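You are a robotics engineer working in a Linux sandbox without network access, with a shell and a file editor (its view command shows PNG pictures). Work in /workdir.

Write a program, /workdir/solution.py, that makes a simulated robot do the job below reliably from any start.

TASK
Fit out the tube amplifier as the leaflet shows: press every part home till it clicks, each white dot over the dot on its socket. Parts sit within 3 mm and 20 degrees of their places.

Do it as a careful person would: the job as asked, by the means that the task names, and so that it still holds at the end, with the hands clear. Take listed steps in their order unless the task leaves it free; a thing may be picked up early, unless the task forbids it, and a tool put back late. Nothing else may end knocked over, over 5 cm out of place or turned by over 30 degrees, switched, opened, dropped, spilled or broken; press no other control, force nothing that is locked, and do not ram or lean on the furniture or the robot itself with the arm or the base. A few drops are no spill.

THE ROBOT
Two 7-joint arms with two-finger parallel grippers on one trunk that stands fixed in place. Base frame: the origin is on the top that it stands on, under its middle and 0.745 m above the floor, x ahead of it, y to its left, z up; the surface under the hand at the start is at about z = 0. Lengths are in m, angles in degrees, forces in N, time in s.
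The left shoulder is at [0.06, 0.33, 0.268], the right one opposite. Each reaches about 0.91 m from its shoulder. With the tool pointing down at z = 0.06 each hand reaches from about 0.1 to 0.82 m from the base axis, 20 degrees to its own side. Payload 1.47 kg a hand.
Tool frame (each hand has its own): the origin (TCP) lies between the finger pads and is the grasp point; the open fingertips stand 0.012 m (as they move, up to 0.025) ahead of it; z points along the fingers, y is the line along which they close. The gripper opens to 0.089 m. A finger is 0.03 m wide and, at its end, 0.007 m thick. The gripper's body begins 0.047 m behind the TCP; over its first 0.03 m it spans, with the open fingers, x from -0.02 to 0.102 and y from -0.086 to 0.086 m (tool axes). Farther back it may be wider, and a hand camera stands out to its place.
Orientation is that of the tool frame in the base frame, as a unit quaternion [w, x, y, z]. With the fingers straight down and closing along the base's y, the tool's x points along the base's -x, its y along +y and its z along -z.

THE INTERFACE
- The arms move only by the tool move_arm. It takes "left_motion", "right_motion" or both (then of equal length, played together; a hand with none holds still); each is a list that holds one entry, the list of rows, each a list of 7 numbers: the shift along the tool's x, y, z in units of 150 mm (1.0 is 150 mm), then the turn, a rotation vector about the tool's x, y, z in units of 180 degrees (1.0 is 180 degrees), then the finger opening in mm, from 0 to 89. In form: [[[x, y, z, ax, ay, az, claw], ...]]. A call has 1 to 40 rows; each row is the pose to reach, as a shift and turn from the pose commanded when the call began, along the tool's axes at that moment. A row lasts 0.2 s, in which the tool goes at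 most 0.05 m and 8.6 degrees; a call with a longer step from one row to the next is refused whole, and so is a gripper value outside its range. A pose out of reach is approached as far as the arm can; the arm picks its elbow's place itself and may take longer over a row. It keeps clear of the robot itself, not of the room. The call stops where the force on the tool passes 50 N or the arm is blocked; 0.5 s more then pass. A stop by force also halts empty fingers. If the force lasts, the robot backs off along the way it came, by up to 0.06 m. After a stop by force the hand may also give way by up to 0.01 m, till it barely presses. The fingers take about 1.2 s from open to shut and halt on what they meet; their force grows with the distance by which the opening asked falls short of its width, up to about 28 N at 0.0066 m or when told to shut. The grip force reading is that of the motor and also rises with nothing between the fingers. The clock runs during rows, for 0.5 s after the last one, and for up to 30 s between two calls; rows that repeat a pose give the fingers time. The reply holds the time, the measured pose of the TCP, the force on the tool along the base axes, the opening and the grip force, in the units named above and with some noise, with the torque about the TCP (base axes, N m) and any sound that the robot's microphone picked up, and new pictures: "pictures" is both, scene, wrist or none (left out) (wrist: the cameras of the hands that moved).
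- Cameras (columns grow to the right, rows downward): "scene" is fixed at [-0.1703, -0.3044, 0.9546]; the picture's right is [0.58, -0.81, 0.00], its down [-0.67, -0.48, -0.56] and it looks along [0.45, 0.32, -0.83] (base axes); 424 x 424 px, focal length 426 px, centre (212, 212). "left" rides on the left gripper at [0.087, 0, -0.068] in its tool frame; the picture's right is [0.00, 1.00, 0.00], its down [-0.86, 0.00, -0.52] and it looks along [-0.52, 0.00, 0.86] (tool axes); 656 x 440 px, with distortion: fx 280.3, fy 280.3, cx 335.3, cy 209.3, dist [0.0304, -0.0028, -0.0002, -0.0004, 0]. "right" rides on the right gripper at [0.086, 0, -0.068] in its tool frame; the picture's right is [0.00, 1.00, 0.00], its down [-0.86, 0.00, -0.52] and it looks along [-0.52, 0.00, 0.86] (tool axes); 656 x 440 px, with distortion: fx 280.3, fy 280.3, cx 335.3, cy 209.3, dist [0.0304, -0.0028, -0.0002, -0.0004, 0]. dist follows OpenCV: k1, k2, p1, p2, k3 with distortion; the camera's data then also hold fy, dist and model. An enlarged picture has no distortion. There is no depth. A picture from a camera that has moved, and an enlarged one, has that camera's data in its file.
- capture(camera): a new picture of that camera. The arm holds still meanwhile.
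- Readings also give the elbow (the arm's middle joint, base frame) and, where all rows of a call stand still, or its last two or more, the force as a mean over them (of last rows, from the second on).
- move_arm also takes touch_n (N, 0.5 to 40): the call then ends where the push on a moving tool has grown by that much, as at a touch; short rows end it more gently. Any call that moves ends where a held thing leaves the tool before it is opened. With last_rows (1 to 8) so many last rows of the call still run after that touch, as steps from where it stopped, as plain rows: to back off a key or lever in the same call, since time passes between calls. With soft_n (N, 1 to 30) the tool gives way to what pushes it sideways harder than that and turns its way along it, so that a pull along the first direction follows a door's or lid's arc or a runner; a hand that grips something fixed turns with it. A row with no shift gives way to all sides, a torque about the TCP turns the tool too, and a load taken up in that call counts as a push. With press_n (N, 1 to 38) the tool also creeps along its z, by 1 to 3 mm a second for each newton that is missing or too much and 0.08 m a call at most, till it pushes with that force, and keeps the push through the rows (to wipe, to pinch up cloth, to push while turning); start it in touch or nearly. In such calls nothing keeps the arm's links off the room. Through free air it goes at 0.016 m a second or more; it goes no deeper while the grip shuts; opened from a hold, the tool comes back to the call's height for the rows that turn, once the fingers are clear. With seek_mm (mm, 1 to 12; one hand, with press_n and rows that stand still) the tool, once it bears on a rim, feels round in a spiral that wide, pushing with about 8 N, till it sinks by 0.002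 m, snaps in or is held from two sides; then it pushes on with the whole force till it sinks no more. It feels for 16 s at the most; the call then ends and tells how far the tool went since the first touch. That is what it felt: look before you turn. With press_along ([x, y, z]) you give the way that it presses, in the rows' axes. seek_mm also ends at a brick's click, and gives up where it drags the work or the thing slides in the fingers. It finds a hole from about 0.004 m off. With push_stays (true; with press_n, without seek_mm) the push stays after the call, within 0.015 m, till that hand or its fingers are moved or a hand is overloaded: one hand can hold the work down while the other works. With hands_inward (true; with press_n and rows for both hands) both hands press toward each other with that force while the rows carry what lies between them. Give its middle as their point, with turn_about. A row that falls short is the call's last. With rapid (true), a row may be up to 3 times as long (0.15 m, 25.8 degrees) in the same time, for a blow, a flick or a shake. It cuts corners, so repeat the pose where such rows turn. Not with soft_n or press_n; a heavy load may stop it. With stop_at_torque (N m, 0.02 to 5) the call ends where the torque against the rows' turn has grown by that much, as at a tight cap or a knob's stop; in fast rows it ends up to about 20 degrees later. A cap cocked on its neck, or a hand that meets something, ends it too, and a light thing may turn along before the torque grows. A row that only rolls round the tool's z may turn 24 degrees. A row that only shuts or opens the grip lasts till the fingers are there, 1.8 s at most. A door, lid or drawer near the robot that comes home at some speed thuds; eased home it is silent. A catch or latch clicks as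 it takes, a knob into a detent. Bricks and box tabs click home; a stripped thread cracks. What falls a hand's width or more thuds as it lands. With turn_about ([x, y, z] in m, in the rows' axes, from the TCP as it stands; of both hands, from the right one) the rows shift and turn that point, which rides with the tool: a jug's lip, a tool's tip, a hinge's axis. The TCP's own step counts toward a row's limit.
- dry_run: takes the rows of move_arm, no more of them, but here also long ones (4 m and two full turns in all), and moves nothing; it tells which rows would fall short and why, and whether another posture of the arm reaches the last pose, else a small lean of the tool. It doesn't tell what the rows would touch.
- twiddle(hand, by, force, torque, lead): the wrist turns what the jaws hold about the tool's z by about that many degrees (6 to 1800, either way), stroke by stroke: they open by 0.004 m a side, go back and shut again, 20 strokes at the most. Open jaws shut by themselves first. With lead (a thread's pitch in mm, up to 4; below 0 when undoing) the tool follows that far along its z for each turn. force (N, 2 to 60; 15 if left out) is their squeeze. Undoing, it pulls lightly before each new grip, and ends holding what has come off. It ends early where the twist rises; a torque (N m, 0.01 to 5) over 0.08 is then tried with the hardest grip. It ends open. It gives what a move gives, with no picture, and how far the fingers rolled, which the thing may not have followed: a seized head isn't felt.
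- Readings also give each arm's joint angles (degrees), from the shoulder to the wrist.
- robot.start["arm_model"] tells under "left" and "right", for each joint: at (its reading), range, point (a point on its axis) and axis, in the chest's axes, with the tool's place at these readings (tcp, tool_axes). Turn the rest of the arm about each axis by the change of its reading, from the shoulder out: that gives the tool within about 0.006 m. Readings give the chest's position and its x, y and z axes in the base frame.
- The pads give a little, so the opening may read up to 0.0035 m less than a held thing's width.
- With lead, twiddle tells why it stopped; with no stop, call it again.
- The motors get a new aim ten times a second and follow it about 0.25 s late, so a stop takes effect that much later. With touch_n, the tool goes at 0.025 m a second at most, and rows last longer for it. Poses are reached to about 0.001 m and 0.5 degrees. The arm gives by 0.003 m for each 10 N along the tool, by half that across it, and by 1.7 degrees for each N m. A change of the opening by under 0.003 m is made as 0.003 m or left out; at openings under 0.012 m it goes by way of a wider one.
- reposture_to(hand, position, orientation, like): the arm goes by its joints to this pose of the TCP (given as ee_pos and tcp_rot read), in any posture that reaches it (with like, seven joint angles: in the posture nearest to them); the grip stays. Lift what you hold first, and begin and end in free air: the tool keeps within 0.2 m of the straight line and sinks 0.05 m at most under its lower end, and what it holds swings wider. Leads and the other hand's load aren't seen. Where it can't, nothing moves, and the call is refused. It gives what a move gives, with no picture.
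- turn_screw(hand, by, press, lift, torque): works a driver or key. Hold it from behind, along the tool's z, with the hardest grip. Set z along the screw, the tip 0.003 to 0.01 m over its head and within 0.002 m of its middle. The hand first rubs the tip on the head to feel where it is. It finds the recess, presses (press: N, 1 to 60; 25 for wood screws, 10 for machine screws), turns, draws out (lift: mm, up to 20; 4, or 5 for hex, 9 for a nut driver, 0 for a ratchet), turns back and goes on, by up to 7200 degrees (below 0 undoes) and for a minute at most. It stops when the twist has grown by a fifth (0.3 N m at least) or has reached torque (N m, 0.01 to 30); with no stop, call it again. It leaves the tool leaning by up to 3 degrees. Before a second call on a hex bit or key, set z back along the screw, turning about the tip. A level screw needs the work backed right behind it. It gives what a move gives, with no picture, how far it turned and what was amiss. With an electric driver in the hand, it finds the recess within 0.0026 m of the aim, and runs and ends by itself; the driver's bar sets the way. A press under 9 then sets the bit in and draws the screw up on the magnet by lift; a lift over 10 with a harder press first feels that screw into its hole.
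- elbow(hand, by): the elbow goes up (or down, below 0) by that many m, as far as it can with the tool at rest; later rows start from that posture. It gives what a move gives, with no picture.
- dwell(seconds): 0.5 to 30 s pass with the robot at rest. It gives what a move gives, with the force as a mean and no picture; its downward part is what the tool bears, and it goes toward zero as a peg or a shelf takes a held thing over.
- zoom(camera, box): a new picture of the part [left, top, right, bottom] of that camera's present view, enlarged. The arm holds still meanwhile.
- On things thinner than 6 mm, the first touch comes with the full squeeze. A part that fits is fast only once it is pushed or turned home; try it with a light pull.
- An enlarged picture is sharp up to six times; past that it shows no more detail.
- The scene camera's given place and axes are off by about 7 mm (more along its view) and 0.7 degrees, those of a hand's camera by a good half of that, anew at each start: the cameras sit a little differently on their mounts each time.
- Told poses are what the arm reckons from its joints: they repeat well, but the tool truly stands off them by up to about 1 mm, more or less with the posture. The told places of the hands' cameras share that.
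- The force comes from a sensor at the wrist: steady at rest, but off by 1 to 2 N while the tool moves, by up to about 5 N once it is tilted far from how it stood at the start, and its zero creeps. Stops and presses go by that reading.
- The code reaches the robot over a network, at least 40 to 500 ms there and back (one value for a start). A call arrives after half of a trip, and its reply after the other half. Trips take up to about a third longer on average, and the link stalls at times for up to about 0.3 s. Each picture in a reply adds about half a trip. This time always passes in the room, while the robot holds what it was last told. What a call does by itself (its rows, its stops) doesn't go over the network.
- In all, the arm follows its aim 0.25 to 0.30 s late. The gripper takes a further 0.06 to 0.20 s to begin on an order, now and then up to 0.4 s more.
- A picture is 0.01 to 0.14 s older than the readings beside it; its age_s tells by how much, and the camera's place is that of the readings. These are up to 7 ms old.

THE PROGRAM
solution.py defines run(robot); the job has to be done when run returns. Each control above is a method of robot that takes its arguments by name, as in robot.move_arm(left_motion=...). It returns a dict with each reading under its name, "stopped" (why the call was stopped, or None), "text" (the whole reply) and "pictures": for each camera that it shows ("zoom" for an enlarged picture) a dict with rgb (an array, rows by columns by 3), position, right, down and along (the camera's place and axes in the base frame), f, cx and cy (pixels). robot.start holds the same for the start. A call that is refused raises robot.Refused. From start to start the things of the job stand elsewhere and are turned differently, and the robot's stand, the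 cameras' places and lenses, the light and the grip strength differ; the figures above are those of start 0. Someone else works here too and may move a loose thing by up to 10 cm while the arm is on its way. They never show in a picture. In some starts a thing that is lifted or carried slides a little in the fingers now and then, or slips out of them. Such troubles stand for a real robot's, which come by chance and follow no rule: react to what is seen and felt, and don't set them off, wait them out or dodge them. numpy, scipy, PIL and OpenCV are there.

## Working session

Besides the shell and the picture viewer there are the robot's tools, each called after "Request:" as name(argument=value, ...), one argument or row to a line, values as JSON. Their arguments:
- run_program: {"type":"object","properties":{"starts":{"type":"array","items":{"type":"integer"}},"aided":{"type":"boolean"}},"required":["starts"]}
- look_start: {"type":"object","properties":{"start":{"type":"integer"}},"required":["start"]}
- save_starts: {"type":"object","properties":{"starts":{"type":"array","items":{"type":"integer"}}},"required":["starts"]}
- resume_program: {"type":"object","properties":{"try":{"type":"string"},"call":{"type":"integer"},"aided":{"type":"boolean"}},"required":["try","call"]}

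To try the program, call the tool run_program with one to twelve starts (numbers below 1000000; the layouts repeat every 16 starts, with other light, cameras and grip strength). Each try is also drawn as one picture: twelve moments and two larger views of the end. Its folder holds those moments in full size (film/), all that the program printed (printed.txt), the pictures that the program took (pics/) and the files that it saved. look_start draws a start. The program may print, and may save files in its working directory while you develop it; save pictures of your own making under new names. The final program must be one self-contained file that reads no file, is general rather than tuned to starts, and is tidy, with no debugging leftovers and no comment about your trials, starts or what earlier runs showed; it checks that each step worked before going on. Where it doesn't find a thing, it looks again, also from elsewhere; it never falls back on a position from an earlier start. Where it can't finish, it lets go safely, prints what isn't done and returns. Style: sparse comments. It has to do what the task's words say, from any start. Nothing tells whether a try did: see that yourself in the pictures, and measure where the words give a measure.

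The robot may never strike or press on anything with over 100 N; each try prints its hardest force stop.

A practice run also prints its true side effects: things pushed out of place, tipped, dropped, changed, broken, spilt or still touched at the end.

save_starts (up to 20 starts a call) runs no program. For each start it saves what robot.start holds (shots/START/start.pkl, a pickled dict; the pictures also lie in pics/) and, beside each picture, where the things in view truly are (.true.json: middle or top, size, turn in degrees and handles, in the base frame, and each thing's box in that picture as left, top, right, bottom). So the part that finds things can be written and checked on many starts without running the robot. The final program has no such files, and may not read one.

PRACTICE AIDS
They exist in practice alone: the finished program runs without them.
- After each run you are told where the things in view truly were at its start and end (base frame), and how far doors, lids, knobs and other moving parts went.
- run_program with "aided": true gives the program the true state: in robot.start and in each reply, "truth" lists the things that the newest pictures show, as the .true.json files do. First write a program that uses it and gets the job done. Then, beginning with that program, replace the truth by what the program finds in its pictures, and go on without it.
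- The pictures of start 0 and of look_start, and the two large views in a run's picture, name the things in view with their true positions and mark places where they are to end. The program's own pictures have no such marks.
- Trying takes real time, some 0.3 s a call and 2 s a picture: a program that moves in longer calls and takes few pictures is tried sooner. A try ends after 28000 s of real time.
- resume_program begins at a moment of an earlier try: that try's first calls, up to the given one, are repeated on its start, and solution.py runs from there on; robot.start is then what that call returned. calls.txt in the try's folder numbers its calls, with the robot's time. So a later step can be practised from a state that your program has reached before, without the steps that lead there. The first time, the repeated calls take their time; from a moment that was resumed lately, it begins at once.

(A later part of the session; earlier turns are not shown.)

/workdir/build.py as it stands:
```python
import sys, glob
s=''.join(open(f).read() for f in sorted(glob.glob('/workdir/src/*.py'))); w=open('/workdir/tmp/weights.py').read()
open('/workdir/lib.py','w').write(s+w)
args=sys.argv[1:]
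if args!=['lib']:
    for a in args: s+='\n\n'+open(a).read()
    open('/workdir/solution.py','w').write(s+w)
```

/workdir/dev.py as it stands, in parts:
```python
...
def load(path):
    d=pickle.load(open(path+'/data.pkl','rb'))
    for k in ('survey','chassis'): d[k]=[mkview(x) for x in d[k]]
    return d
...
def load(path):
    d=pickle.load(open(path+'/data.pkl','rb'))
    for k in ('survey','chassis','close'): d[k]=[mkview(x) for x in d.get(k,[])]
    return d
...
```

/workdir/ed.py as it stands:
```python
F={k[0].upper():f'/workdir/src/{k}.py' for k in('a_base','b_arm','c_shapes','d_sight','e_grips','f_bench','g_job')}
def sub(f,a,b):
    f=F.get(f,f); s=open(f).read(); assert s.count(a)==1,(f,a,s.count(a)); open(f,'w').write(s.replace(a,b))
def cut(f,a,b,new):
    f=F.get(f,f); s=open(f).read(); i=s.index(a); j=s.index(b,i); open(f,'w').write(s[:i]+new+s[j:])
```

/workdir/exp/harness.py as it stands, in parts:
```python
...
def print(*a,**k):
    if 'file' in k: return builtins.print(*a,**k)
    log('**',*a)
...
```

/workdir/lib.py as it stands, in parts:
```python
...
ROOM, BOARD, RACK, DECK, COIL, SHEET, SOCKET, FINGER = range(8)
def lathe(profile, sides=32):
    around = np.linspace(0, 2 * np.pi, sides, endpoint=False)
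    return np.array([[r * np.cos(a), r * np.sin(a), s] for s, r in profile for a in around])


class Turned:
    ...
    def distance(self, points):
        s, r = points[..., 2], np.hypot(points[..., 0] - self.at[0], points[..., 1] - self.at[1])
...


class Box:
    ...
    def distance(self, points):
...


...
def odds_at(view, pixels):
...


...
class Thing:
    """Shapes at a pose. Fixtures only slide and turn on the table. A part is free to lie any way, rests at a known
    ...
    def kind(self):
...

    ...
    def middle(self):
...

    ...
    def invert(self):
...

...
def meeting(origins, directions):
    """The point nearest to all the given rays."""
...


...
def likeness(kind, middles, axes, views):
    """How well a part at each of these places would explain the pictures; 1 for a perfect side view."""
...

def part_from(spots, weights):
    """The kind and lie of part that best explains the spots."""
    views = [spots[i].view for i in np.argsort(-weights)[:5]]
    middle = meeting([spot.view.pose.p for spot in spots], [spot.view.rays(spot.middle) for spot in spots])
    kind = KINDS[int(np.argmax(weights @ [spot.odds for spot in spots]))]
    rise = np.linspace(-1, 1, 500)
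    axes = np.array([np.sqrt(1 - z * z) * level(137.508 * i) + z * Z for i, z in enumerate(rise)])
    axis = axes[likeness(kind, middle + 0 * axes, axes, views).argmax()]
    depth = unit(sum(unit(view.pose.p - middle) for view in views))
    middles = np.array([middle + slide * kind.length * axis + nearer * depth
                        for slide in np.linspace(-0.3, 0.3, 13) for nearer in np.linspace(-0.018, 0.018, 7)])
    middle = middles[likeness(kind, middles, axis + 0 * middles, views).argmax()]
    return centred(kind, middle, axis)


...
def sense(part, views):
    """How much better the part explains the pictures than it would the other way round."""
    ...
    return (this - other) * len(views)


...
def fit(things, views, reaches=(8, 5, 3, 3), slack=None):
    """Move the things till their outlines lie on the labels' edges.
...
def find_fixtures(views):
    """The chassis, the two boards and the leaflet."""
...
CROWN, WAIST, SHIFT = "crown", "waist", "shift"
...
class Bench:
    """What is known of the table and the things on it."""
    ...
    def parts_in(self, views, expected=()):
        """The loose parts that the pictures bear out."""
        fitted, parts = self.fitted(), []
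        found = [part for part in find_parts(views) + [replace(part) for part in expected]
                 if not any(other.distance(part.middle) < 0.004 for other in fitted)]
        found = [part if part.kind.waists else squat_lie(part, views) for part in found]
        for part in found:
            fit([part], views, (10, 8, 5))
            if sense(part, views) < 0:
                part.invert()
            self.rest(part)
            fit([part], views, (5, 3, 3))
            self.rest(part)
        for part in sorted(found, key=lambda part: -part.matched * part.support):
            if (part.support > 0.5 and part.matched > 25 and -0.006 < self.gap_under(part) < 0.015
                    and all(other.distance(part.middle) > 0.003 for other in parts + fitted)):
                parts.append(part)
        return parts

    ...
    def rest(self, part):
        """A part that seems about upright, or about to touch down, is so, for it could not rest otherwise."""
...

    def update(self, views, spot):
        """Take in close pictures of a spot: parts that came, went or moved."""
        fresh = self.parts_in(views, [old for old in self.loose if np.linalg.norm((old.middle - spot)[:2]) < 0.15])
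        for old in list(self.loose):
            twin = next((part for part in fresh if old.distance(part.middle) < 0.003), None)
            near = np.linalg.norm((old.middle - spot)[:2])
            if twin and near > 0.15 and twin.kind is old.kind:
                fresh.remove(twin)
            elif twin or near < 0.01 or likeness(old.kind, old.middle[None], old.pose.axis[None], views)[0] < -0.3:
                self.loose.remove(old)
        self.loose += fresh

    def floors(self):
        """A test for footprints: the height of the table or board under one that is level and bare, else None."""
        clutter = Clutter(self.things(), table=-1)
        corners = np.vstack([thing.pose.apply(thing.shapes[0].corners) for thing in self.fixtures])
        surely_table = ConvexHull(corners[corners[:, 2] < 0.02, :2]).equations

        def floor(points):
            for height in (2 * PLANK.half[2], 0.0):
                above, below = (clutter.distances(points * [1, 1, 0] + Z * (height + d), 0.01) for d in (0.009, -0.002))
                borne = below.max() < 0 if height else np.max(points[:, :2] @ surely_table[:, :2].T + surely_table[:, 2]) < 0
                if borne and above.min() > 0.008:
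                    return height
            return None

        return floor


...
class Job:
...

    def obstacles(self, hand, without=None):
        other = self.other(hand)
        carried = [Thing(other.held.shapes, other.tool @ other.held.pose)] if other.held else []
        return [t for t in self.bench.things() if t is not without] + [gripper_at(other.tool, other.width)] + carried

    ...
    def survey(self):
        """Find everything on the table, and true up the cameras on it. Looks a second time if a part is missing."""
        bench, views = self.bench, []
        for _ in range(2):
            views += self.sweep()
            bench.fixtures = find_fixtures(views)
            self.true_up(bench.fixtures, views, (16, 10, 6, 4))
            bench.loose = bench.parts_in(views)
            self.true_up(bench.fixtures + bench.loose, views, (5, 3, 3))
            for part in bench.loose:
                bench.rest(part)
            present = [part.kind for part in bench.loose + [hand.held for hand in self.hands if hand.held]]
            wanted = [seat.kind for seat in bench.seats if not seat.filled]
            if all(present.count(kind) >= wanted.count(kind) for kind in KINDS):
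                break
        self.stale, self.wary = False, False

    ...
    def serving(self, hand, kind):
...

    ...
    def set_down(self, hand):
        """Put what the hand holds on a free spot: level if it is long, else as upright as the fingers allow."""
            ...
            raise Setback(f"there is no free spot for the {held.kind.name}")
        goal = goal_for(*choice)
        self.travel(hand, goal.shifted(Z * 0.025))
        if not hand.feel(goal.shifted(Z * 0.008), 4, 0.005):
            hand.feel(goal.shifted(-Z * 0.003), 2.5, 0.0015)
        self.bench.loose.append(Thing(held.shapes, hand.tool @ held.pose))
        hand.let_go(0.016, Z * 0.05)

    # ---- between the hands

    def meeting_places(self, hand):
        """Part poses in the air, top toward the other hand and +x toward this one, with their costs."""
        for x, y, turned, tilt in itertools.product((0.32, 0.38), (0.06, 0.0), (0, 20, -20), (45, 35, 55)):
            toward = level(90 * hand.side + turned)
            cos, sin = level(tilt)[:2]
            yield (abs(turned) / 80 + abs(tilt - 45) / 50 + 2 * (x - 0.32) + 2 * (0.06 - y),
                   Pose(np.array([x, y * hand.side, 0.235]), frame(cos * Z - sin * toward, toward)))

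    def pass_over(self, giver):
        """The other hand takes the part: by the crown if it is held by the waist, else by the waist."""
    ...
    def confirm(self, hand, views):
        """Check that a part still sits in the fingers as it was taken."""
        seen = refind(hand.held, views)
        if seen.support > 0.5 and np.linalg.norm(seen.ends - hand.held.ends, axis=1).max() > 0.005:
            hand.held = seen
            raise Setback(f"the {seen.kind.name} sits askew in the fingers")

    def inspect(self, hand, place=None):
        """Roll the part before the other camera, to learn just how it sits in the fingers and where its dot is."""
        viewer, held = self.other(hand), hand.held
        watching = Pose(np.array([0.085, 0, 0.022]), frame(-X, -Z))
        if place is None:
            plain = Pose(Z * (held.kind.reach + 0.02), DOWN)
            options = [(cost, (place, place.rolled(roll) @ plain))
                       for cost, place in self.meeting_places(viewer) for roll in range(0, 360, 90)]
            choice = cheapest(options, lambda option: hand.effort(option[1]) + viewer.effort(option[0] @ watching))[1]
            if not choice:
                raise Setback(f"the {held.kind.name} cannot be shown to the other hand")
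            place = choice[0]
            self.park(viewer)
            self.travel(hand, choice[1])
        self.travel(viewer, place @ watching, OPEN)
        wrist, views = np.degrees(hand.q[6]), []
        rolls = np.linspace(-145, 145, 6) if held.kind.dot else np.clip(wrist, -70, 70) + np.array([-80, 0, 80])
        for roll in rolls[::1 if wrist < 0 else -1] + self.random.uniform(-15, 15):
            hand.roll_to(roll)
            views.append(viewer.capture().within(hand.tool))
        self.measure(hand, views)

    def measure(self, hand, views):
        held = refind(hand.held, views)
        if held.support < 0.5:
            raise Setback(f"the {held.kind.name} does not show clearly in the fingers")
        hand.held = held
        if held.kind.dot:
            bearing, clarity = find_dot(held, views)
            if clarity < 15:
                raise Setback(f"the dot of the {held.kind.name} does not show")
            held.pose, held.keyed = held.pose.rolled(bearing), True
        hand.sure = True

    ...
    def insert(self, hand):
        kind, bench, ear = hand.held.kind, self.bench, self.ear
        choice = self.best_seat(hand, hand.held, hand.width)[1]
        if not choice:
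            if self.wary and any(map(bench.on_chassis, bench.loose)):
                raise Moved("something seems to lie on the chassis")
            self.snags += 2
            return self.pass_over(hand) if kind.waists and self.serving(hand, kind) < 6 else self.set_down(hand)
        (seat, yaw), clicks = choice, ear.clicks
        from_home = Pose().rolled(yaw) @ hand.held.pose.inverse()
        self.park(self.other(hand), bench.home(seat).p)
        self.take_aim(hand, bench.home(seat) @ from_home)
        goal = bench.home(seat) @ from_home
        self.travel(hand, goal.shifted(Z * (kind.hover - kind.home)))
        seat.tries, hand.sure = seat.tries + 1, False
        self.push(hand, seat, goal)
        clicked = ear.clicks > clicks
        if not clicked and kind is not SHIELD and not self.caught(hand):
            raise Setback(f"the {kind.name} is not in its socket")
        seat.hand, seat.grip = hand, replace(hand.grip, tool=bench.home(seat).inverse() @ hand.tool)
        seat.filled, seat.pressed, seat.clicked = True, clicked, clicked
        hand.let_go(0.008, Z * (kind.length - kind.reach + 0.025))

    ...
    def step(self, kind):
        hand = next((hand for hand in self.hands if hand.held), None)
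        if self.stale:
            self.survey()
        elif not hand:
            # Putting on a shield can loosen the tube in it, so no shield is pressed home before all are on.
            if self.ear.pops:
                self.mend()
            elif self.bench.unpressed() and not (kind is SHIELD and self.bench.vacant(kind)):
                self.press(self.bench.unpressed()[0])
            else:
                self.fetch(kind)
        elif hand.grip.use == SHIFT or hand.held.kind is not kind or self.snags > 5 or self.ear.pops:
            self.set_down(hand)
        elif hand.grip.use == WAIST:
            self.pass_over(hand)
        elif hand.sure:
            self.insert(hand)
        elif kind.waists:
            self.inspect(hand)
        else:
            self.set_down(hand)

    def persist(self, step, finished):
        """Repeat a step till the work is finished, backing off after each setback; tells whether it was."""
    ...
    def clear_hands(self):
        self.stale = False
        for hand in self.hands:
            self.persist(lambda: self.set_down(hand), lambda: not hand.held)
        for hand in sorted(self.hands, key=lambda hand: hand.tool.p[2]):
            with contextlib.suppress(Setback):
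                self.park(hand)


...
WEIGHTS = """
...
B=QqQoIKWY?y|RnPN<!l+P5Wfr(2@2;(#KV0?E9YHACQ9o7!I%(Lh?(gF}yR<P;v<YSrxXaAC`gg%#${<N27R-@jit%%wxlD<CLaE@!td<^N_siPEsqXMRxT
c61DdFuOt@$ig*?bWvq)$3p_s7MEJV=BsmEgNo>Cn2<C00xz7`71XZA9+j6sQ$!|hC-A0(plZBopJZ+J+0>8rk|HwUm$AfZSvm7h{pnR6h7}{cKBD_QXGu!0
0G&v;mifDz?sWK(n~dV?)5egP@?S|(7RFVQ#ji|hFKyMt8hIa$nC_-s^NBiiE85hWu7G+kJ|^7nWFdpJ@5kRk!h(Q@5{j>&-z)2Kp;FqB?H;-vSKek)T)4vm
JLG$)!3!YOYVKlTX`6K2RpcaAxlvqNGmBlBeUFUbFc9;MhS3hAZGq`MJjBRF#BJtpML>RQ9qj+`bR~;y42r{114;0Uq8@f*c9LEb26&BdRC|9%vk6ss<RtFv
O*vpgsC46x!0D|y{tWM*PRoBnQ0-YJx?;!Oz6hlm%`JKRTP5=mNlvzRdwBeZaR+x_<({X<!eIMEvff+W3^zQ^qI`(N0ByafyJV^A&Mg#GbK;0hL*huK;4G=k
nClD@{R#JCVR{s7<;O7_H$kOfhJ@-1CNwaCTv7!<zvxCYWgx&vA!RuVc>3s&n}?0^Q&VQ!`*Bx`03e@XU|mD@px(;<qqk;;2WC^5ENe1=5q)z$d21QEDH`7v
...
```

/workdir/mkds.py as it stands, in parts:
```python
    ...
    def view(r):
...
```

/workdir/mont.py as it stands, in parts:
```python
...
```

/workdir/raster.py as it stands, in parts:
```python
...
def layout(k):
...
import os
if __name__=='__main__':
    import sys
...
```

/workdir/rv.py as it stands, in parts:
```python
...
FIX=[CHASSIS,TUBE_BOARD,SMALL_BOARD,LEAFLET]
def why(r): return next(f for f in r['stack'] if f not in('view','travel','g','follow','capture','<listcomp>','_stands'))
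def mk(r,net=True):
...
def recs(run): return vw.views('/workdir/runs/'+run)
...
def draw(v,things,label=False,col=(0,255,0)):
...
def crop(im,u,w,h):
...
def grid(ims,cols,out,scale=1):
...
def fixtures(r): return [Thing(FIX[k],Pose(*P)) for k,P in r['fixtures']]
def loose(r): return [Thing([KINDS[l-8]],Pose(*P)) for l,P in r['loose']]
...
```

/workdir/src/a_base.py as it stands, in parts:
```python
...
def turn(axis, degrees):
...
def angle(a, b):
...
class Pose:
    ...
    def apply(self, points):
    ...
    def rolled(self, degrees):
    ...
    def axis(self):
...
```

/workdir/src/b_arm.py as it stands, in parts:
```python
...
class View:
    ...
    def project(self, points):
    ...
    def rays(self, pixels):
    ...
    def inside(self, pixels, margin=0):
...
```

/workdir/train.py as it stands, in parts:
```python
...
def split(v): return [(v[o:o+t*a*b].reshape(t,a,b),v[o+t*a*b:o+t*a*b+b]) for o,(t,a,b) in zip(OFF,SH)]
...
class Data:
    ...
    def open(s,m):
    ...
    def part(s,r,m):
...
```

```bash
cd /workdir; sed -n 250,300p runs/037_start148/log.txt | cut -c1-230; cat fake.py
```

```text
[784 1221s]     grip right waist cost 0.4 lean 11 w 28.0 open 44 F [ 0.3  0.8 -0.1]
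[784 1221s]     before true-est [ 1.3  0.2 -0.6] tilt 90 91 yaw -162.0 18
[785 1222s]     width 27.9 force [0.4 0.8 0. ]
[786 1224s] pass_over right
[792 1234s]     refind [ 0.3  0.   0.8 -0.3 -0.1 -2.3] 0.43 52
[794 1239s]     grip left crown cost 0.0 lean 45 w 28.0 open 44 F [ 0.8  0.  -0.5]
[794 1239s]     before true-est [ 0.  -2.6  0.4] tilt 45 45 yaw -67.0 0
[795 1241s]     width 27.6 force [ 0.1 -2.2  1.7]
[805 1255s]     refind [ 0.  -0.   2.8 -0.1  0.1  2.8] 0.79 137
[805 1255s]     held foot [ 0.2 -0.  67.9] tilt [-0.1  0.1] 0.79
[805 1255s]     held true-est [-0.1  0.9  0.5] tilt 45 45 yaw -156.0 -79
[805 1255s] insert left
[814 1273s]     seat left (-0.055, -0.04) try 1 tool x -64 chassis -174 lean 0.2
[814 1273s]     hover true-est [-1.1  2.1  5.1] tilt 3 0 yaw -138.0 -64
[815 1276s]     heard: pop
[816 1278s]     pushed shield FAIL clicks 0 F [ 0.8 -0.1 -0.6] off base [ 0.1 -0.3] tool [0.2 0.2] z 51.7
[816 1278s]     home true-est [-0.7  2.4 56.5] tilt 1 0 yaw -139.0 -174
[816 1278s] ** Setback: the shield meets something over its socket
[817 1280s] set_down left
[824 1293s] mend
[824 1293s] thumb ('small tube', (-0.055, -0.04))
[837 1309s]     heard: snap
[837 1309s]     bear 53.3:0 51.2:0 49.3:0 49.2:4 49.0:7 48.9:9 48.8:13 47.7:15
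[839 1312s]     home true-est [ 0.3 -0.6  0. ] tilt 0 0 yaw -161.0 -174
[839 1312s] fetch shield
[847 1324s]     recheck [(np.float64(0.85), 260, np.float64(1.8)), (np.float64(0.95), 295, np.float64(0.8)), (np.float64(0.94), 99, np.float64(3.0))]
[847 1324s] take left [318. -17.  32.] 
[853 1334s]     grip left crown cost 0.0 lean 0 w 28.0 open 44 F [ 1.   0.1 -0.3]
[853 1334s]     before true-est [-0.9 -1.2 -0. ] tilt 0 0 yaw -105.0 -57
[854 1336s]     width 28.5 force [1.  0.4 0. ]
[864 1352s]     refind [-1.4  0.5  0.6 -1.2  0.   0.6] 0.89 126
[864 1352s]     held foot [-1.4  0.5 65.2] tilt [ 0.3 -0.5] 0.89
[864 1352s]     held true-est [ 0.5  1.4 -0. ] tilt 45 45 yaw -178.0 -120
[864 1352s] insert left
[870 1366s]     recheck [(np.float64(0.97), 530, np.float64(2.0))]
[873 1368s]     seat left (0, -0.04) try 1 tool x -59 chassis -174 lean 0.6
[873 1368s]     hover true-est [-0.4  0.4  2.3] tilt 1 0 yaw 137.0 -164
[882 1381s]     bear 61.9:-0 59.8:-0 57.5:0 56.5:-0 54.1:-0 52.6:2 52.3:6
[887 1386s]     caught True
[893 1392s]     bear 52.1:1 48.7:1 47.5:1 44.4:-0 44.0:4~1.2 43.9:6~1.2
[894 1393s]     pushed shield None clicks 0 F [ 0.9 -0.6  0.4] off base [ 0.2 -1.4] tool [1.3 0.6] z -1.5
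[894 1393s]     home true-est [-0.5  0.3  1.5] tilt 1 0 yaw 137.0 -174
[896 1396s] fetch shield
[902 1408s]     recheck [(np.float64(0.93), 42, np.float64(0.7)), (np.float64(0.92), 297, np.float64(1.9)), (np.float64(0.75), 11, np.float64(0.1))]
[902 1408s] take right [ 249. -334.   24.] 
[908 1421s]     grip right waist cost 0.6 lean 14 w 28.0 open 44 F [0.6 1.1 0.1]
[908 1421s]     before true-est [-0.2  0.5 -0. ] tilt 89 90 yaw 22.0 -150
[909 1422s]     width 27.9 force [0.7 0.8 0.1]
[910 1424s] pass_over right
[916 1432s]     refind [-1.   0.2  1.6 -1.4  0.2 -0.3] 0.44 53
[918 1437s]     grip left crown cost 0.0 lean 45 w 28.0 open 44 F [ 0.8  0.5 -0.6]
"""kinematic stand-in: python3 fake.py layouts..."""
import sys, time, traceback; sys.path.insert(0,'/workdir')
from raster import layout, loadc, RUNS
from lib import *; import lib, pickle
np.set_printoptions(precision=2,suppress=True,linewidth=170)
class R: Refused=KeyboardInterrupt
def play(k,verbose):
    rb=R(); rb.start=pickle.load(open(f'/workdir/shots/{k}/start.pkl','rb')); J=Job(rb); fx,parts=layout(k); out=[]
    def survey(): J.sweep(); J.stale=False; out.append('SURVEY')
    import signal; signal.signal(signal.SIGALRM,lambda *a:1/0); signal.alarm(150)
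    J.bench.fixtures=[Thing(CHASSIS,loadc(RUNS[k])['C'])]+[Thing(s,P) for s,P in fx]; J.bench.loose=[Thing([kd],P) for kd,P in parts]
    J.survey=survey; J.recheck=J.confirm=lambda *a:0; J.bench.update=lambda *a:0
    def measure(h,v): h.sure=True; h.held.keyed=True; h.held.pose=h.held.pose if not h.held.kind.dot or getattr(h.held,'r',0) else h.held.pose.rolled(0); h.held.r=1
    J.measure=measure
    def push(h,seat,goal):
        h.move(goal); J.ear.clicks+=1; out.append(f'>{h.name[0]}{J.best_seat(h,h.held,h.width)[0]:.1f}')
    J.push=push
    for n in ('pass_over','set_down','coax'):
        def g(*a,f=getattr(J,n),n=n): out.append(n[:3]); return f(*a)
        setattr(J,n,g)
    tv=J.travel
    def travel(h,goal,*a):
        try: tv(h,goal,*a)
        except Setback: out.append(f'[{sys._getframe(1).f_code.co_name} {h.aim.p} q{np.degrees(h.q).round()} -> {goal.p} {np.degrees(h.chain.solve(goal)).round()}]'); raise
    J.travel=travel; sh=J.shut
    def shut(h,grip,part):
        h.fake=grip.width-.0005
        if part in J.bench.loose: out.append(f'| {part.kind.name[:3]} {h.name[0]}{grip.use[0].upper()}{J.choose_grip(h,part)[0]:.1f}'+(f'@{angle(h.tool.axis,-Z):.0f}' if angle(h.tool.axis,-Z)>20 else ''))
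        sh(h,grip,part)
    J.shut=shut
    sd=J.set_down
    def set_down(h):
        n=len(J.bench.loose); sd(h); p=J.bench.loose[-1]; out.append(f't{p.tilt:.0f}')
        up=not p.kind.waists and p.tilt<45 or p.tilt<10; low=.01 if J.bench.floors()(p.middle[None]+.05*X)!=0 else 0
        a=Z if up else unit(p.pose.axis*[1,1,0]); m=p.middle*[1,1,0]+Z*(.01+(p.kind.length/2 if up else p.kind.radius)); p.pose=along(m-a*p.kind.length/2,a)
    J.set_down=set_down
    def hm(h,goal,opening=None,stride=.03,**o):
        q=h.chain.follow(h.q,between(h.aim,goal))
        if q is None or h.chain.strain(q)==np.inf: out.append('!short'); return False
        h.q=q; h.aim=h.tool=goal
        if o.get('touch_n')==3: return False
        if opening is not None: h.asked=opening; h.width=opening or getattr(h,'fake',0)
        return True
    def sw(h,goal,posture): h.q=posture; h.aim=h.tool=goal; return True
    Hand.move=hm; Hand.swing_to=sw; Hand.capture=lambda h:V(h.tool@h.mount); lib.sense=lambda *a:1; lib.print=lambda s:out.append('**'+s[9:])
    def fit(things,*a,**k):
        for t in things: t.matched=t.seen=100
    lib.fit=fit; t=time.process_time()
    try:
        for kind in KINDS: J.fit_all(kind)
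        J.clear_hands()
    except Exception: out.append(traceback.format_exc()[-600:])
    print(k,sum(s.filled for s in J.bench.seats),f'cpu {time.process_time()-t:.0f}',' '.join(out)[:1300] if verbose else ' '.join(o for o in (' '.join(out)).split('|') if '*' in o or '!' in o or 'set' in o or re.search(r'[a-zA-Z][4-9]\.|[a-zA-Z]1\d\.',o))[:900],flush=True)
class V:
    def __init__(s,p): s.pose=p
    def within(s,p): return s
    def project(s,p): return np.zeros(2)
for k in map(int,sys.argv[1:]): play(k,0)
```

```bash
cd /workdir; cat rv.py; cat tmp/dbg.py; cat tmp/miss.py; tail -n 2 tmp/mk1.log tmp/mk2.log 2>/dev/null
```

```text
"""offline helpers for views.pkl of harness runs"""
from lib import *
import lib, vw, pickle, sys
from mont import mont
np.set_printoptions(precision=1,suppress=True,linewidth=170)
NAMES=['rectifier','power','capacitor','radio','shield','knob','jewel']
FIX=[CHASSIS,TUBE_BOARD,SMALL_BOARD,LEAFLET]
def why(r): return next(f for f in r['stack'] if f not in('view','travel','g','follow','capture','<listcomp>','_stands'))
def mk(r,net=True):
    v=View.__new__(View); v.rgb=vw.rgb(r); v.f,v.centre,v.size,v.hand=r['f'],r['centre'],r['size'],r['hand']; v.told=Pose(*r['told']); v.pose=Pose(*r['pose']); v.tool=Pose(*r['tool']); v.r=r
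    return study(v) if net else v
def recs(run): return vw.views('/workdir/runs/'+run)
PAL=np.array([[0,0,0],[90,140,200],[40,80,140],[110,110,110],[60,60,60],[230,230,230],[0,160,0],[200,0,200],[0,100,255],[0,0,255],[255,100,0],[255,255,0],[150,255,150],[0,255,255],[255,150,255]],np.uint8)
def labs(v): return cv2.resize(PAL[v.odds[...,:-1].argmax(-1)],tuple(v.size.tolist()),interpolation=cv2.INTER_NEAREST)
def draw(v,things,label=False,col=(0,255,0)):
    im=labs(v) if label else np.ascontiguousarray(v.rgb[...,::-1])
    for t in things:
        for s in t.shapes:
            if s.label==ROOM or v.pose.local(t.pose.apply(s.corners))[:,2].min()<.02: continue
            try: pts=outline(s.meshes,t.pose,v,2)[0]
            except Exception: continue
            for u in np.clip(v.project(t.pose.apply(pts)),0,v.size-1): im[int(round(u[1])),int(round(u[0]))]=col
    return im
def crop(im,u,w,h):
    x,y=int(np.clip(u[0]-w/2,0,im.shape[1]-w)),int(np.clip(u[1]-h/2,0,im.shape[0]-h)); return im[y:y+h,x:x+w]
def grid(ims,cols,out,scale=1):
    h,w=ims[0].shape[:2]; ims=ims+[np.zeros_like(ims[0])]*(-len(ims)%cols)
    g=np.vstack([np.hstack(ims[i:i+cols]) for i in range(0,len(ims),cols)]); cv2.imwrite(out,cv2.resize(g,None,fx=scale,fy=scale,interpolation=cv2.INTER_CUBIC))
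def heldof(r):
    for name,(tool,w,h) in zip(('left','right'),r['hands']):
        if h: return name,Pose(*tool),Thing([KINDS[h[0]-8]],Pose(*h[1]))
def fixtures(r): return [Thing(FIX[k],Pose(*P)) for k,P in r['fixtures']]
def loose(r): return [Thing([KINDS[l-8]],Pose(*P)) for l,P in r['loose']]
def truth(r,kind,point):
    c=[t for t in r['truth'] if NAMES[kind.label-8] in t['name']]
    return min(c,key=lambda t:np.linalg.norm(point-t['centre'])) if c else None
def jobof(r,start=0):
    class Rb: Refused=KeyboardInterrupt
    rb=Rb(); rb.start=pickle.load(open(f'/workdir/shots/{start%16}/start.pkl','rb')); J=Job(rb); B=J.bench; B.fixtures=fixtures(r); B.loose=loose(r)
    for s,d in zip(B.seats,r['done']): s.filled=d
    for h,(tool,w,held) in zip(J.hands,r['hands']):
        h.tool=h.aim=Pose(*tool); h.width=w; q=h.chain.solve(h.tool); h.q=h.q if q is None else q
        if held: h.held=Thing([KINDS[held[0]-8]],Pose(*held[1]))
    return J
import sys; sys.path.insert(0,'/workdir'); sys.path.insert(0,'/workdir/tmp')
from rv import *
R=list(recs('037_start146')); S=[r for r in R if 54<r['n']<=129 and why(r)=='sweep']; nx=[r for r in R if r['n']>129][0]
V=[mk(r) for r in S]; B=Bench([]); B.fixtures=fixtures(nx); T=[t for t in nx['truth'] if 'capacitor' in t['name']]; print([(t['centre'],t['tilt']) for t in T]); c=np.array([t['centre'] for t in T if t['centre'][0]>.45][0])
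for views in (V[:18],V):
    F=[p for p in find_parts(views) if np.linalg.norm(p.middle-c)<.07]
    for p in F:
        a=p.middle,p.tilt; fit([p],views,(10,8,5,5,3,3)); print(len(views),p.kind.name,a[0]*1000,round(a[1]),p.middle*1000,round(p.tilt),p.matched,round(p.support,2),round(1000*B.gap_under(p),1))
ims=[]
for v in V:
    u=v.project(c)
    if v.inside(u,0) and v.pose.local(c)[2]>0: ims+=[crop(draw(v,F,l),u,110,110) for l in (0,1)]
grid(ims[:48],12,'/workdir/tmp/o.png',1.2)
print([ (t.kind.name,(t.middle*1000).round()) for t in loose(nx) if np.linalg.norm(t.middle-c)<.08])
R=list(recs('037_start144'))
last=None
for r in R:
    n=[sum(l==k.label for l,_ in r['loose']) for k in KINDS]
    if n!=last: print(r['n'],why(r),''.join(map(str,n)),end=' | '); last=n
import sys; sys.path.insert(0,'/workdir'); sys.path.insert(0,'/workdir/tmp')
from rv import *
np.set_printoptions(precision=1,suppress=True,linewidth=170)
ims=[]
for arg in sys.argv[2:]:
    s,n=arg.split(':'); R=list(recs(sys.argv[1]+'_start'+s)); i=[r['n'] for r in R].index(int(n)); a,b=R[i-1:i+1]; V=[mk(a),mk(b)]; B=Bench([]); B.fixtures=fixtures(b)
    aim=meeting([v.pose.p for v in V],[v.pose.R@turn(X,12)@Z for v in V])
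    for t in B.fixtures[:3]:
        s_=replace(t); fit([s_],V,(9,5,3,3)); t.pose=s_.pose if s_.support>.5 else t.pose
    F=[p for p in find_parts(V) if np.linalg.norm(p.middle-aim)<.06]; fit(F,V,(10,8,5)); print(arg,'aim',aim*1000,[(t['name'][-9:],t['centre'],t['tilt']) for t in b['truth'] if np.linalg.norm(aim-t['centre'])<.03])
    for p in F:
        fit([p],V,(5,3,3)); ang=angle(*[cross(p.pose.axis,v.pose.p-p.middle) for v in V]); print('   ',p.kind.name,p.middle*1000,'tilt %.0f sup %.2f n %d gap %.1f dihedral %.0f'%(p.tilt,p.support,p.matched,1000*B.gap_under(p),ang))
    for v in V: ims+=[crop(draw(v,F),v.project(aim),200,170),crop(draw(v,F,True),v.project(aim),200,170)]
grid(ims,8,'/workdir/tmp/o.png',1)
==> tmp/mk1.log <==
034_start128 476 428 101 bad [ 2256.5  6312.  11070.5]
034_start129 274 272 84 bad [2177.  6160.8 9271.3]

==> tmp/mk2.log <==
037_start144 230 230 82 bad [ 2595.5  6646.3 12244.6]
037_start145 240 239 81 bad [ 2394.   6195.2 10074.5]
```

```bash
cd /workdir; export OMP_NUM_THREADS=1; grep -h "grip .* waist .* lean [345]" runs/03[047]*/log.txt | cut -c1-120 | head -5; python3 build.py lib; timeout 500 python3 tmp/dbg.py
```

```text
[176 294s]     grip left waist cost 0.2 lean 3 w 31.0 open 47 F [-0.2 -0.5 -0.5]
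[424 691s]     grip left waist cost 2.5 lean 30 w 31.9 open 48 F [-0.6  0.  -1.2]
[51 85s]     grip left waist cost 0.3 lean 4 w 31.3 open 47 F [0.2 0.3 0. ]
[649 1046s]     grip left waist cost 1.3 lean 3 w 20.8 open 31 F [ 0.  -0.1  0.1]
[51 75s]     grip left waist cost 1.1 lean 3 w 31.3 open 47 F [-0.1  0.1 -0.2]
[([0.551, 0.186, 0.016], 90), ([0.267, 0.344, 0.027], 90)]
18 rectifier tube [539.3 228.1  10.8] 70 [535.2 230.5  16.8] 81 241 0.6 -5.1
18 rectifier tube [517.1 194.9  29.1] 121 [517.1 194.9  29.7] 121 69 0.2 -3.5
18 capacitor [555.2 193.8  15.3] 40 [561.7 194.8   0.5] 13 69 0.27 -36.2
35 rectifier tube [536.2 225.4  11.8] 101 [534.3 230.6  18.5] 86 622 0.75 0.1
35 capacitor [547.  186.2  22. ] 125 [544.7 187.9  25. ] 106 222 0.49 1.0
35 rectifier tube [528.3 218.5   5.9] 127 [533.5 223.4   8.3] 111 276 0.4 -17.7
35 rectifier tube [543.2 221.5  24.1] 99 [534.4 230.5  18.9] 86 607 0.74 0.4
[('rectifier tube', array([534., 231.,  19.]))]
3 sweep 0000000 | 41 look 1423331 | 56 pass_over 0423331 | 129 inspect 0323331 | 173 take 0322331 | 182 inspect 0222331 | 238 pass_over 0122331 | 305 pass_over 0022331 | 387 pass_over 0012331 | 453 take 0012311 | 462 pass_over 0002311 | 524 take 0002331 | 533 pass_over 0001331 | 591 pass_over 0000331 | 671 look 0001331 | 686 pass_over 0000331 | 734 take 0000431 | 743 pass_over 0000331 | 791 take 0000231 | 800 pass_over 0000131 | 857 pass_over 0000031 | 966 take_aim 0000021 | 1011 take_aim 0000011 | 1079 take_aim 0000001 | 1150 take_aim 0000000 | 
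```

View /workdir/tmp/o.png

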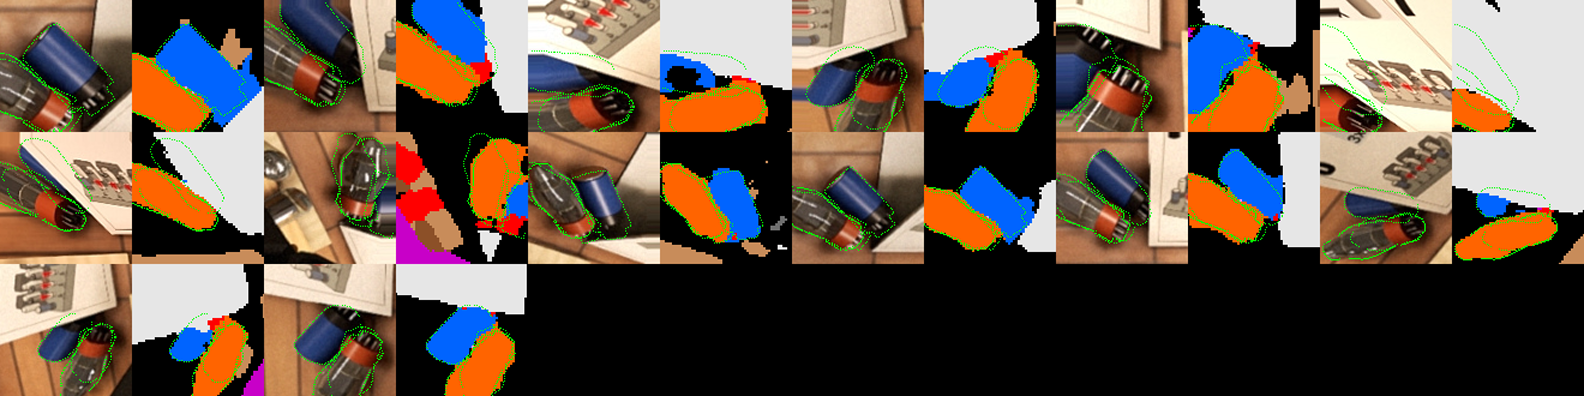

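```bash
cd /workdir; export OMP_NUM_THREADS=1; cat > tmp/dbg2.py <<'E'
import sys; sys.path.insert(0,'/workdir'); sys.path.insert(0,'/workdir/tmp')
from rv import *
R=list(recs('037_start144')); ims=[]
for n in (173,453,734):
    i=[r['n'] for r in R].index(n); j=i-1
    while why(R[j-1])=='look': j-=1
    V=[mk(r) for r in R[j:i]]; aim=meeting([v.pose.p for v in V],[v.pose.R@turn(X,12)@Z for v in V]); old,new=loose(R[i-1]),loose(R[i])
    gone=[o for o in old if not any(p.kind is o.kind and np.linalg.norm(p.middle-o.middle)<.02 for p in new)]; came=[o for o in new if not any(p.kind is o.kind and np.linalg.norm(p.middle-o.middle)<.02 for p in old)]
    print(n,len(V),aim*1000)
    for tag,L in (('gone',gone),('came',came)):
        for o in L:
            print('  ',tag,o.kind.name,o.middle*1000,round(o.tilt),'like %.2f'%likeness(o.kind,o.middle[None],o.pose.axis[None],V)[0])
            for v in V[:2]: ims+=[crop(draw(v,[o],l),v.project(o.middle),120,120) for l in (0,1)]
grid(ims,8,'/workdir/tmp/o.png',1.3)
E
python3 tmp/dbg2.py
```

```text
173 2 [419.9 422.   57. ]
   gone small tube [ 347.2 -284.2   20.6] 89 like -0.32
453 4 [259.3 528.1  12.8]
   gone knob [ 151.5 -184.7    8.5] 0 like -0.28
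   gone knob [ 220.4 -156.    18.5] 0 like -0.19
734 2 [ 573.1 -264.2   16.4]
   came shield [351.8 -76.9  39.5] 129 like 0.09
```

View /workdir/tmp/o.png

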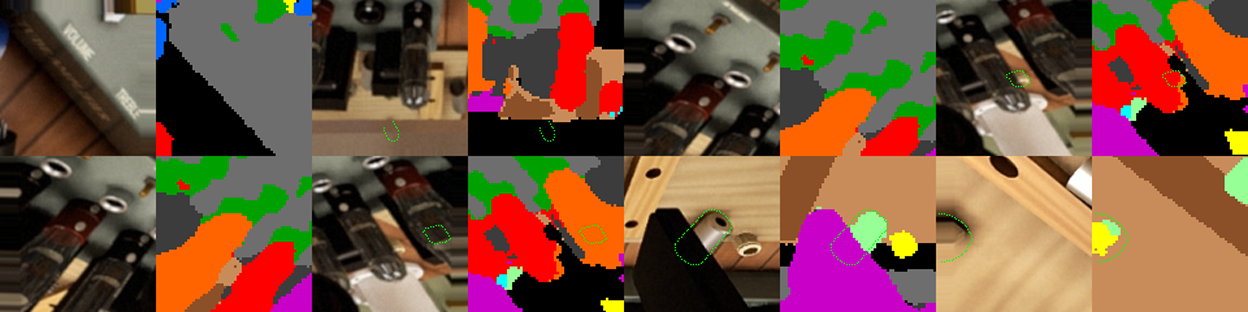

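```bash
cd /workdir; export OMP_NUM_THREADS=1; cp -r src tmp/src_ctx15a; cat > tmp/e1.py <<'E'
import sys; sys.path.insert(0,'/workdir')
from ed import *
cut('F','    def update(self, views, spot):','    def floors(self):','''    def update(self, views, spot):
        """Take in close pictures of a spot: parts around it that came, went or moved."""
        def around(parts, radius=0.15):
            return [part for part in parts if np.linalg.norm((part.middle - spot)[:2]) < radius]

        fresh = around(self.parts_in(views, around(self.loose)))
        gone = around(self.loose, 0.01) + [old for old in around(self.loose)
                                           if likeness(old.kind, old.middle[None], old.pose.axis[None], views)[0] < -0.3]
        self.loose = fresh + [old for old in self.loose
                              if old not in gone and all(old.distance(part.middle) > 0.003 for part in fresh)]

''')
sub('F','''        for part in found:
            fit([part], views, (10, 8, 5))
            if sense(part, views) < 0:
                part.invert()
            self.rest(part)
            fit([part], views, (5, 3, 3))
''','''        for part in found:
            plain = unhidden([part.middle, *part.ends], views)
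            fit([part], plain, (10, 8, 5))
            if sense(part, plain) < 0:
                part.invert()
            self.rest(part)
            fit([part], plain, (5, 3, 3))
''')
sub('D','''def part_from(spots, weights):
    """The kind and lie of part that best explains the spots."""
    views = [spots[i].view for i in np.argsort(-weights)[:5]]
    middle = meeting([spot.view.pose.p for spot in spots], [spot.view.rays(spot.middle) for spot in spots])
''','''def unhidden(points, views):
    """The pictures in which the leaflet hides none of the points, if there are two of them."""
    plain = [view for view in views if view.inside(view.project(points[0]))
             and odds_at(view, view.project(points))[:, SHEET].max() < 0.5]
    return plain if len(plain) > 1 else views


def part_from(spots, weights):
    """The kind and lie of part that best explains the spots."""
    middle = meeting([spot.view.pose.p for spot in spots], [spot.view.rays(spot.middle) for spot in spots])
    views = unhidden(middle + lathe([(0, 0), (0, 0.015)], 4), [spots[i].view for i in np.argsort(-weights)])[:5]
''')
sub('G','bench.loose = bench.parts_in(views)','bench.loose = bench.parts_in(views, bench.loose)')
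sub('G','if seen.support > 0.5 and np.linalg.norm(seen.ends','if seen.support > 0.35 and np.linalg.norm(seen.ends')
sub('G','''        if held.support < 0.5:
''','''        if held.support < 0.3:
''')
sub('G','''            options = [(cost, (place, place.rolled(roll) @ plain))
''','''            options = [(cost + self.random.uniform(0, self.snags), (place, place.rolled(roll) @ plain))
''')
sub('G','''            self.snags += 2
            return self.pass_over(hand) if kind.waists and self.serving(hand, kind) < 6 else self.set_down(hand)
''','''            self.snags += 2 if self.serving(hand, kind) < 6 else 6
            return self.pass_over(hand) if kind.waists else self.set_down(hand)
''')
sub('G','''or self.snags > 5 or self.ear.pops:
            self.set_down(hand)
''','''or self.snags > 5 or self.ear.pops:
            self.put_aside(hand)
''')
sub('G','''    # ---- between the hands
''','''    def put_aside(self, hand):
        """A part would not stand on its pins, so it is first passed to a grip from the side."""
        if hand.held.kind.pins and hand.grip.use == CROWN and self.snags < 9:
            self.pass_over(hand)
        else:
            self.set_down(hand)

    # ---- between the hands
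''')
sub('G','''        self.stale = False
        for hand in self.hands:
            self.persist(lambda: self.set_down(hand), lambda: not hand.held)
''','''        self.stale, self.snags = False, 0
        self.persist(lambda: self.put_aside(self.holder()), lambda: not self.holder())
''')
sub('G','''        hand = next((hand for hand in self.hands if hand.held), None)
''','''        hand = self.holder()
''')
sub('G','''    def obstacles(self''','''    def holder(self):
        return next((hand for hand in self.hands if hand.held), None)

    def obstacles(self''')
E
python3 tmp/e1.py; python3 build.py lib; cat > tmp/dbg3.py <<'E'
import sys; sys.path.insert(0,'/workdir'); sys.path.insert(0,'/workdir/tmp')
from rv import *
import time
R=list(recs('037_start146'))
for lo,hi in ((0,41),(54,129)):
  S=[r for r in R if lo<r['n']<=hi and why(r)=='sweep']; nx=[r for r in R if r['n']>=hi][0]
  V=[mk(r) for r in S]; B=Bench([]); B.fixtures=fixtures(nx); c=np.array([.551,.186,.016])
  for views in (V[:18],V[18:],V):
    if not views: continue
    t=time.time(); F=B.parts_in(views); print(len(views),len(F),round(time.time()-t),[(p.kind.name,(p.middle*1000).round(),round(p.tilt),round(p.support,2)) for p in F if np.linalg.norm(p.middle-c)<.07])
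E
python3 tmp/dbg3.py; tail -qn 1 tmp/mk1.log tmp/mk2.log; cat tmp/ev34.py
```

```text
18 15 2 [('capacitor', array([549., 185.,  18.]), 95, np.float64(0.73))]
18 15 2 [('capacitor', array([549., 185.,  18.]), 95, np.float64(0.73))]
18 16 2 [('rectifier tube', array([535., 230.,  19.]), 84, np.float64(0.64))]
17 17 2 [('rectifier tube', array([535., 231.,  18.]), 86, np.float64(0.81)), ('capacitor', array([546., 188.,  24.]), 106, np.float64(0.77))]
35 17 4 [('rectifier tube', array([534., 231.,  19.]), 85, np.float64(0.78)), ('capacitor', array([544., 188.,  24.]), 106, np.float64(0.64))]
034_start131 266 263 90 bad [ 2095.   5365.4 10671.2]
037_start147 203 203 84 bad [2496.  4913.2 9745. ]
"""python3 tmp/ev34.py RUNGLOB [look] [hand] : perception against the truth of aided runs"""
import sys; sys.path.insert(0,'/workdir'); sys.path.insert(0,'/workdir/tmp')
from rv import *
from raster import layout
from inhand import sequences,true_pose
import glob,collections; np.set_printoptions(precision=1,suppress=True,linewidth=170)
S=collections.defaultdict(list); quiet='q' in sys.argv
for d in sorted(glob.glob('/workdir/runs/'+sys.argv[1])):
    run=d.split('/')[-1]; n=int(run.split('start')[-1]); R=list(recs(run)); lab=layout(n%16)[1]
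    if 'look' in sys.argv:
        for a,b in zip(R,R[1:]):
            if why(a)!='look' or why(b)!='look' or b['n']-a['n']>8 or a['fixtures'][0][1][0][0]!=b['fixtures'][0][1][0][0]: continue
            V=[mk(a),mk(b)]; B=Bench([]); B.fixtures=fixtures(b)
            for s,f in zip(B.seats,b['done']): s.filled=f
            for t in B.fixtures[:3]:
                s=replace(t); fit([s],V,(9,5,3,3)); t.pose=s.pose if s.support>.5 else t.pose
            P=B.parts_in(V); aim=meeting([v.pose.p for v in V],[v.pose.R@turn(X,12)@Z for v in V])
            for t in b['truth']:
                k=[k for k in KINDS if NAMES[k.label-8] in t['name'] and 'board' not in t['name']]; c=np.array(t['centre'])
                if not k or np.linalg.norm(c-aim)>.075 or B.chassis.distance(c*[1,1,0]+Z*.02)<0: continue
                k=k[0]; p=min(P,key=lambda p:np.linalg.norm(p.middle-c),default=None); main=np.linalg.norm(c-aim)<.015
                if not p or np.linalg.norm(p.middle-c)>.015: S['missing',main].append(1); print(run[-3:],b['n'],'MISSING',k.name,t['tilt'],main); continue
                e=1000*np.linalg.norm(p.middle-c); da=abs(p.tilt-t['tilt']); L=[Q for kd,Q in lab if kd is k and np.linalg.norm(Q.apply(Z*k.length/2)-c)<.004]
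                flip=bool(L) and angle(L[0].axis,p.pose.axis)>120
                if main: S['look',k.name].append((e,da,flip))
                if p.kind is not k or (e>3.5 and main) or da>15 or flip: print(run[-3:],b['n'],k.name,'as',p.kind.name if p.kind is not k else '','err %.1f tilt %d est %.0f'%(e,t['tilt'],p.tilt),'FLIP'*flip,'sense %.2f sup %.2f'%(sense(p,V),p.support),'main'*int(main))
    if 'hand' in sys.argv:
        for seq in sequences(R):
            w,name,kind,P,rs=seq
            if not kind.waists: continue
            T=[truth(r,kind,(heldof(r)[1]@P).apply(Z*kind.length/2)) for r in rs]
            flipped=all(t and abs(180-t['tilt']-angle((heldof(r)[1]@P).axis,Z))<20 for r,t in zip(rs,T))
            t=true_pose(seq); V=[mk(r).within(heldof(r)[1]) for r in rs]; e=refind(Thing([kind],P),V); s=sense(e,V)
            if flipped or s<.05*len(V): print(run[-3:],rs[0]['n'],w,kind.name,'FLIPPED'*flipped,'sense %.2f'%s,'sup %.2f'%e.support)
            if flipped or not t: continue
            end=0 if w=='inspect' else 1; d=lambda Q:np.r_[(Q.apply(Z*kind.length*end)-t[0].apply(Z*kind.length*end))*1000,angle(Q.axis,t[0].axis)]
            S[w,kind.name].append(np.r_[d(e.pose),s/len(V)*10])
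            if np.abs(d(e.pose)[:3]).max()>(2.5 if w=='inspect' else 4): print(run[-3:],rs[0]['n'],w,kind.name,'nominal',d(P),'est',d(e.pose),round(e.support,2),e.matched)
for k,v in sorted(S.items(),key=str):
    v=np.array(v,float); print(k,len(v),*(() if v.ndim<2 else ('mean',v.mean(0),'sd',v.std(0),'max',np.abs(v).max(0))))
```

```bash
cd /workdir; export OMP_NUM_THREADS=1; cat > tmp/evs.py <<'E'
"""python3 tmp/evs.py RUNGLOB : first survey against the layout's labels"""
import sys; sys.path.insert(0,'/workdir'); sys.path.insert(0,'/workdir/tmp')
from rv import *
from raster import layout
import glob,os,time,zlib,itertools as it
os.makedirs('/workdir/tmp/cache',exist_ok=True); tot=np.zeros(4,int); key=zlib.crc32(lib.WEIGHTS.encode())
def views_of(run):
    f=f'/workdir/tmp/cache/{key}_{run}.pkl'
    if os.path.exists(f): return pickle.load(open(f,'rb'))
    R=[r for r in it.takewhile(lambda r:why(r)=='sweep',recs(run))][:18]; V=[mk(r) for r in R]; fx=find_fixtures(V); fit(fx,V,(16,10,6,4),slack=(.006,.012))
    for v in V: v.rgb=v.r=None
    out=V,[(FIX.index(t.shapes),t.pose) for t in fx]; pickle.dump(out,open(f,'wb')); return out
if __name__=='__main__':
  for d in sorted(glob.glob('/workdir/runs/'+sys.argv[1])):
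    run=d.split('/')[-1]; n=int(run.split('start')[-1]); V,fx=views_of(run); B=Bench([]); B.fixtures=[Thing(FIX[k],P) for k,P in fx]
    t=time.process_time(); P=B.parts_in(V); fit(B.fixtures+P,V,(5,3,3),slack=(.006,.012)); [B.rest(p) for p in P]; out=[]; used=[]
    for k,Q in layout(n%16)[1]:
        c=Q.apply(Z*k.length/2); p=min(P,key=lambda p:np.linalg.norm(p.middle-c))
        if np.linalg.norm(p.middle-c)>.02 or p.kind is not k: out.append(f'MISS {k.name} {(c*1000).round()}'); tot[0]+=1; continue
        used.append(p); a=angle(p.pose.axis,Q.axis); e=1000*np.linalg.norm(p.middle-c)
        if a>150: tot[3]+=1; a=180-a
        if e>6 or a>15: out.append(f'{k.name} e{e:.0f} a{a:.0f} t{angle(Q.axis,Z):.0f}/{p.tilt:.0f}'); tot[1]+=1
    for p in P:
        if p not in used: out.append(f'EXTRA {p.kind.name} {(p.middle*1000).round()} {p.support:.2f}'); tot[2]+=1
    if out: print(run[-3:],n%16,'%.0fs'%(time.process_time()-t),'; '.join(out),flush=True)
  print('miss, off, extra, flipped',tot)
E
timeout 570 python3 tmp/evs.py '03[47]*'; df -h /workdir | tail -1
```

```text
128 0 2s pilot jewel e3 a22 t0/22
139 11 2s pilot jewel e3 a21 t0/21
144 0 2s pilot jewel e3 a23 t0/23
148 4 2s pilot jewel e3 a21 t0/21
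149 5 2s knob e4 a90 t0/90
156 12 2s pilot jewel e6 a57 t0/57
158 14 2s MISS capacitor [343. 167.  16.]
miss, off, extra, flipped [1 6 0 2]
/dev/vda        252G   13G   69G  16% /
```

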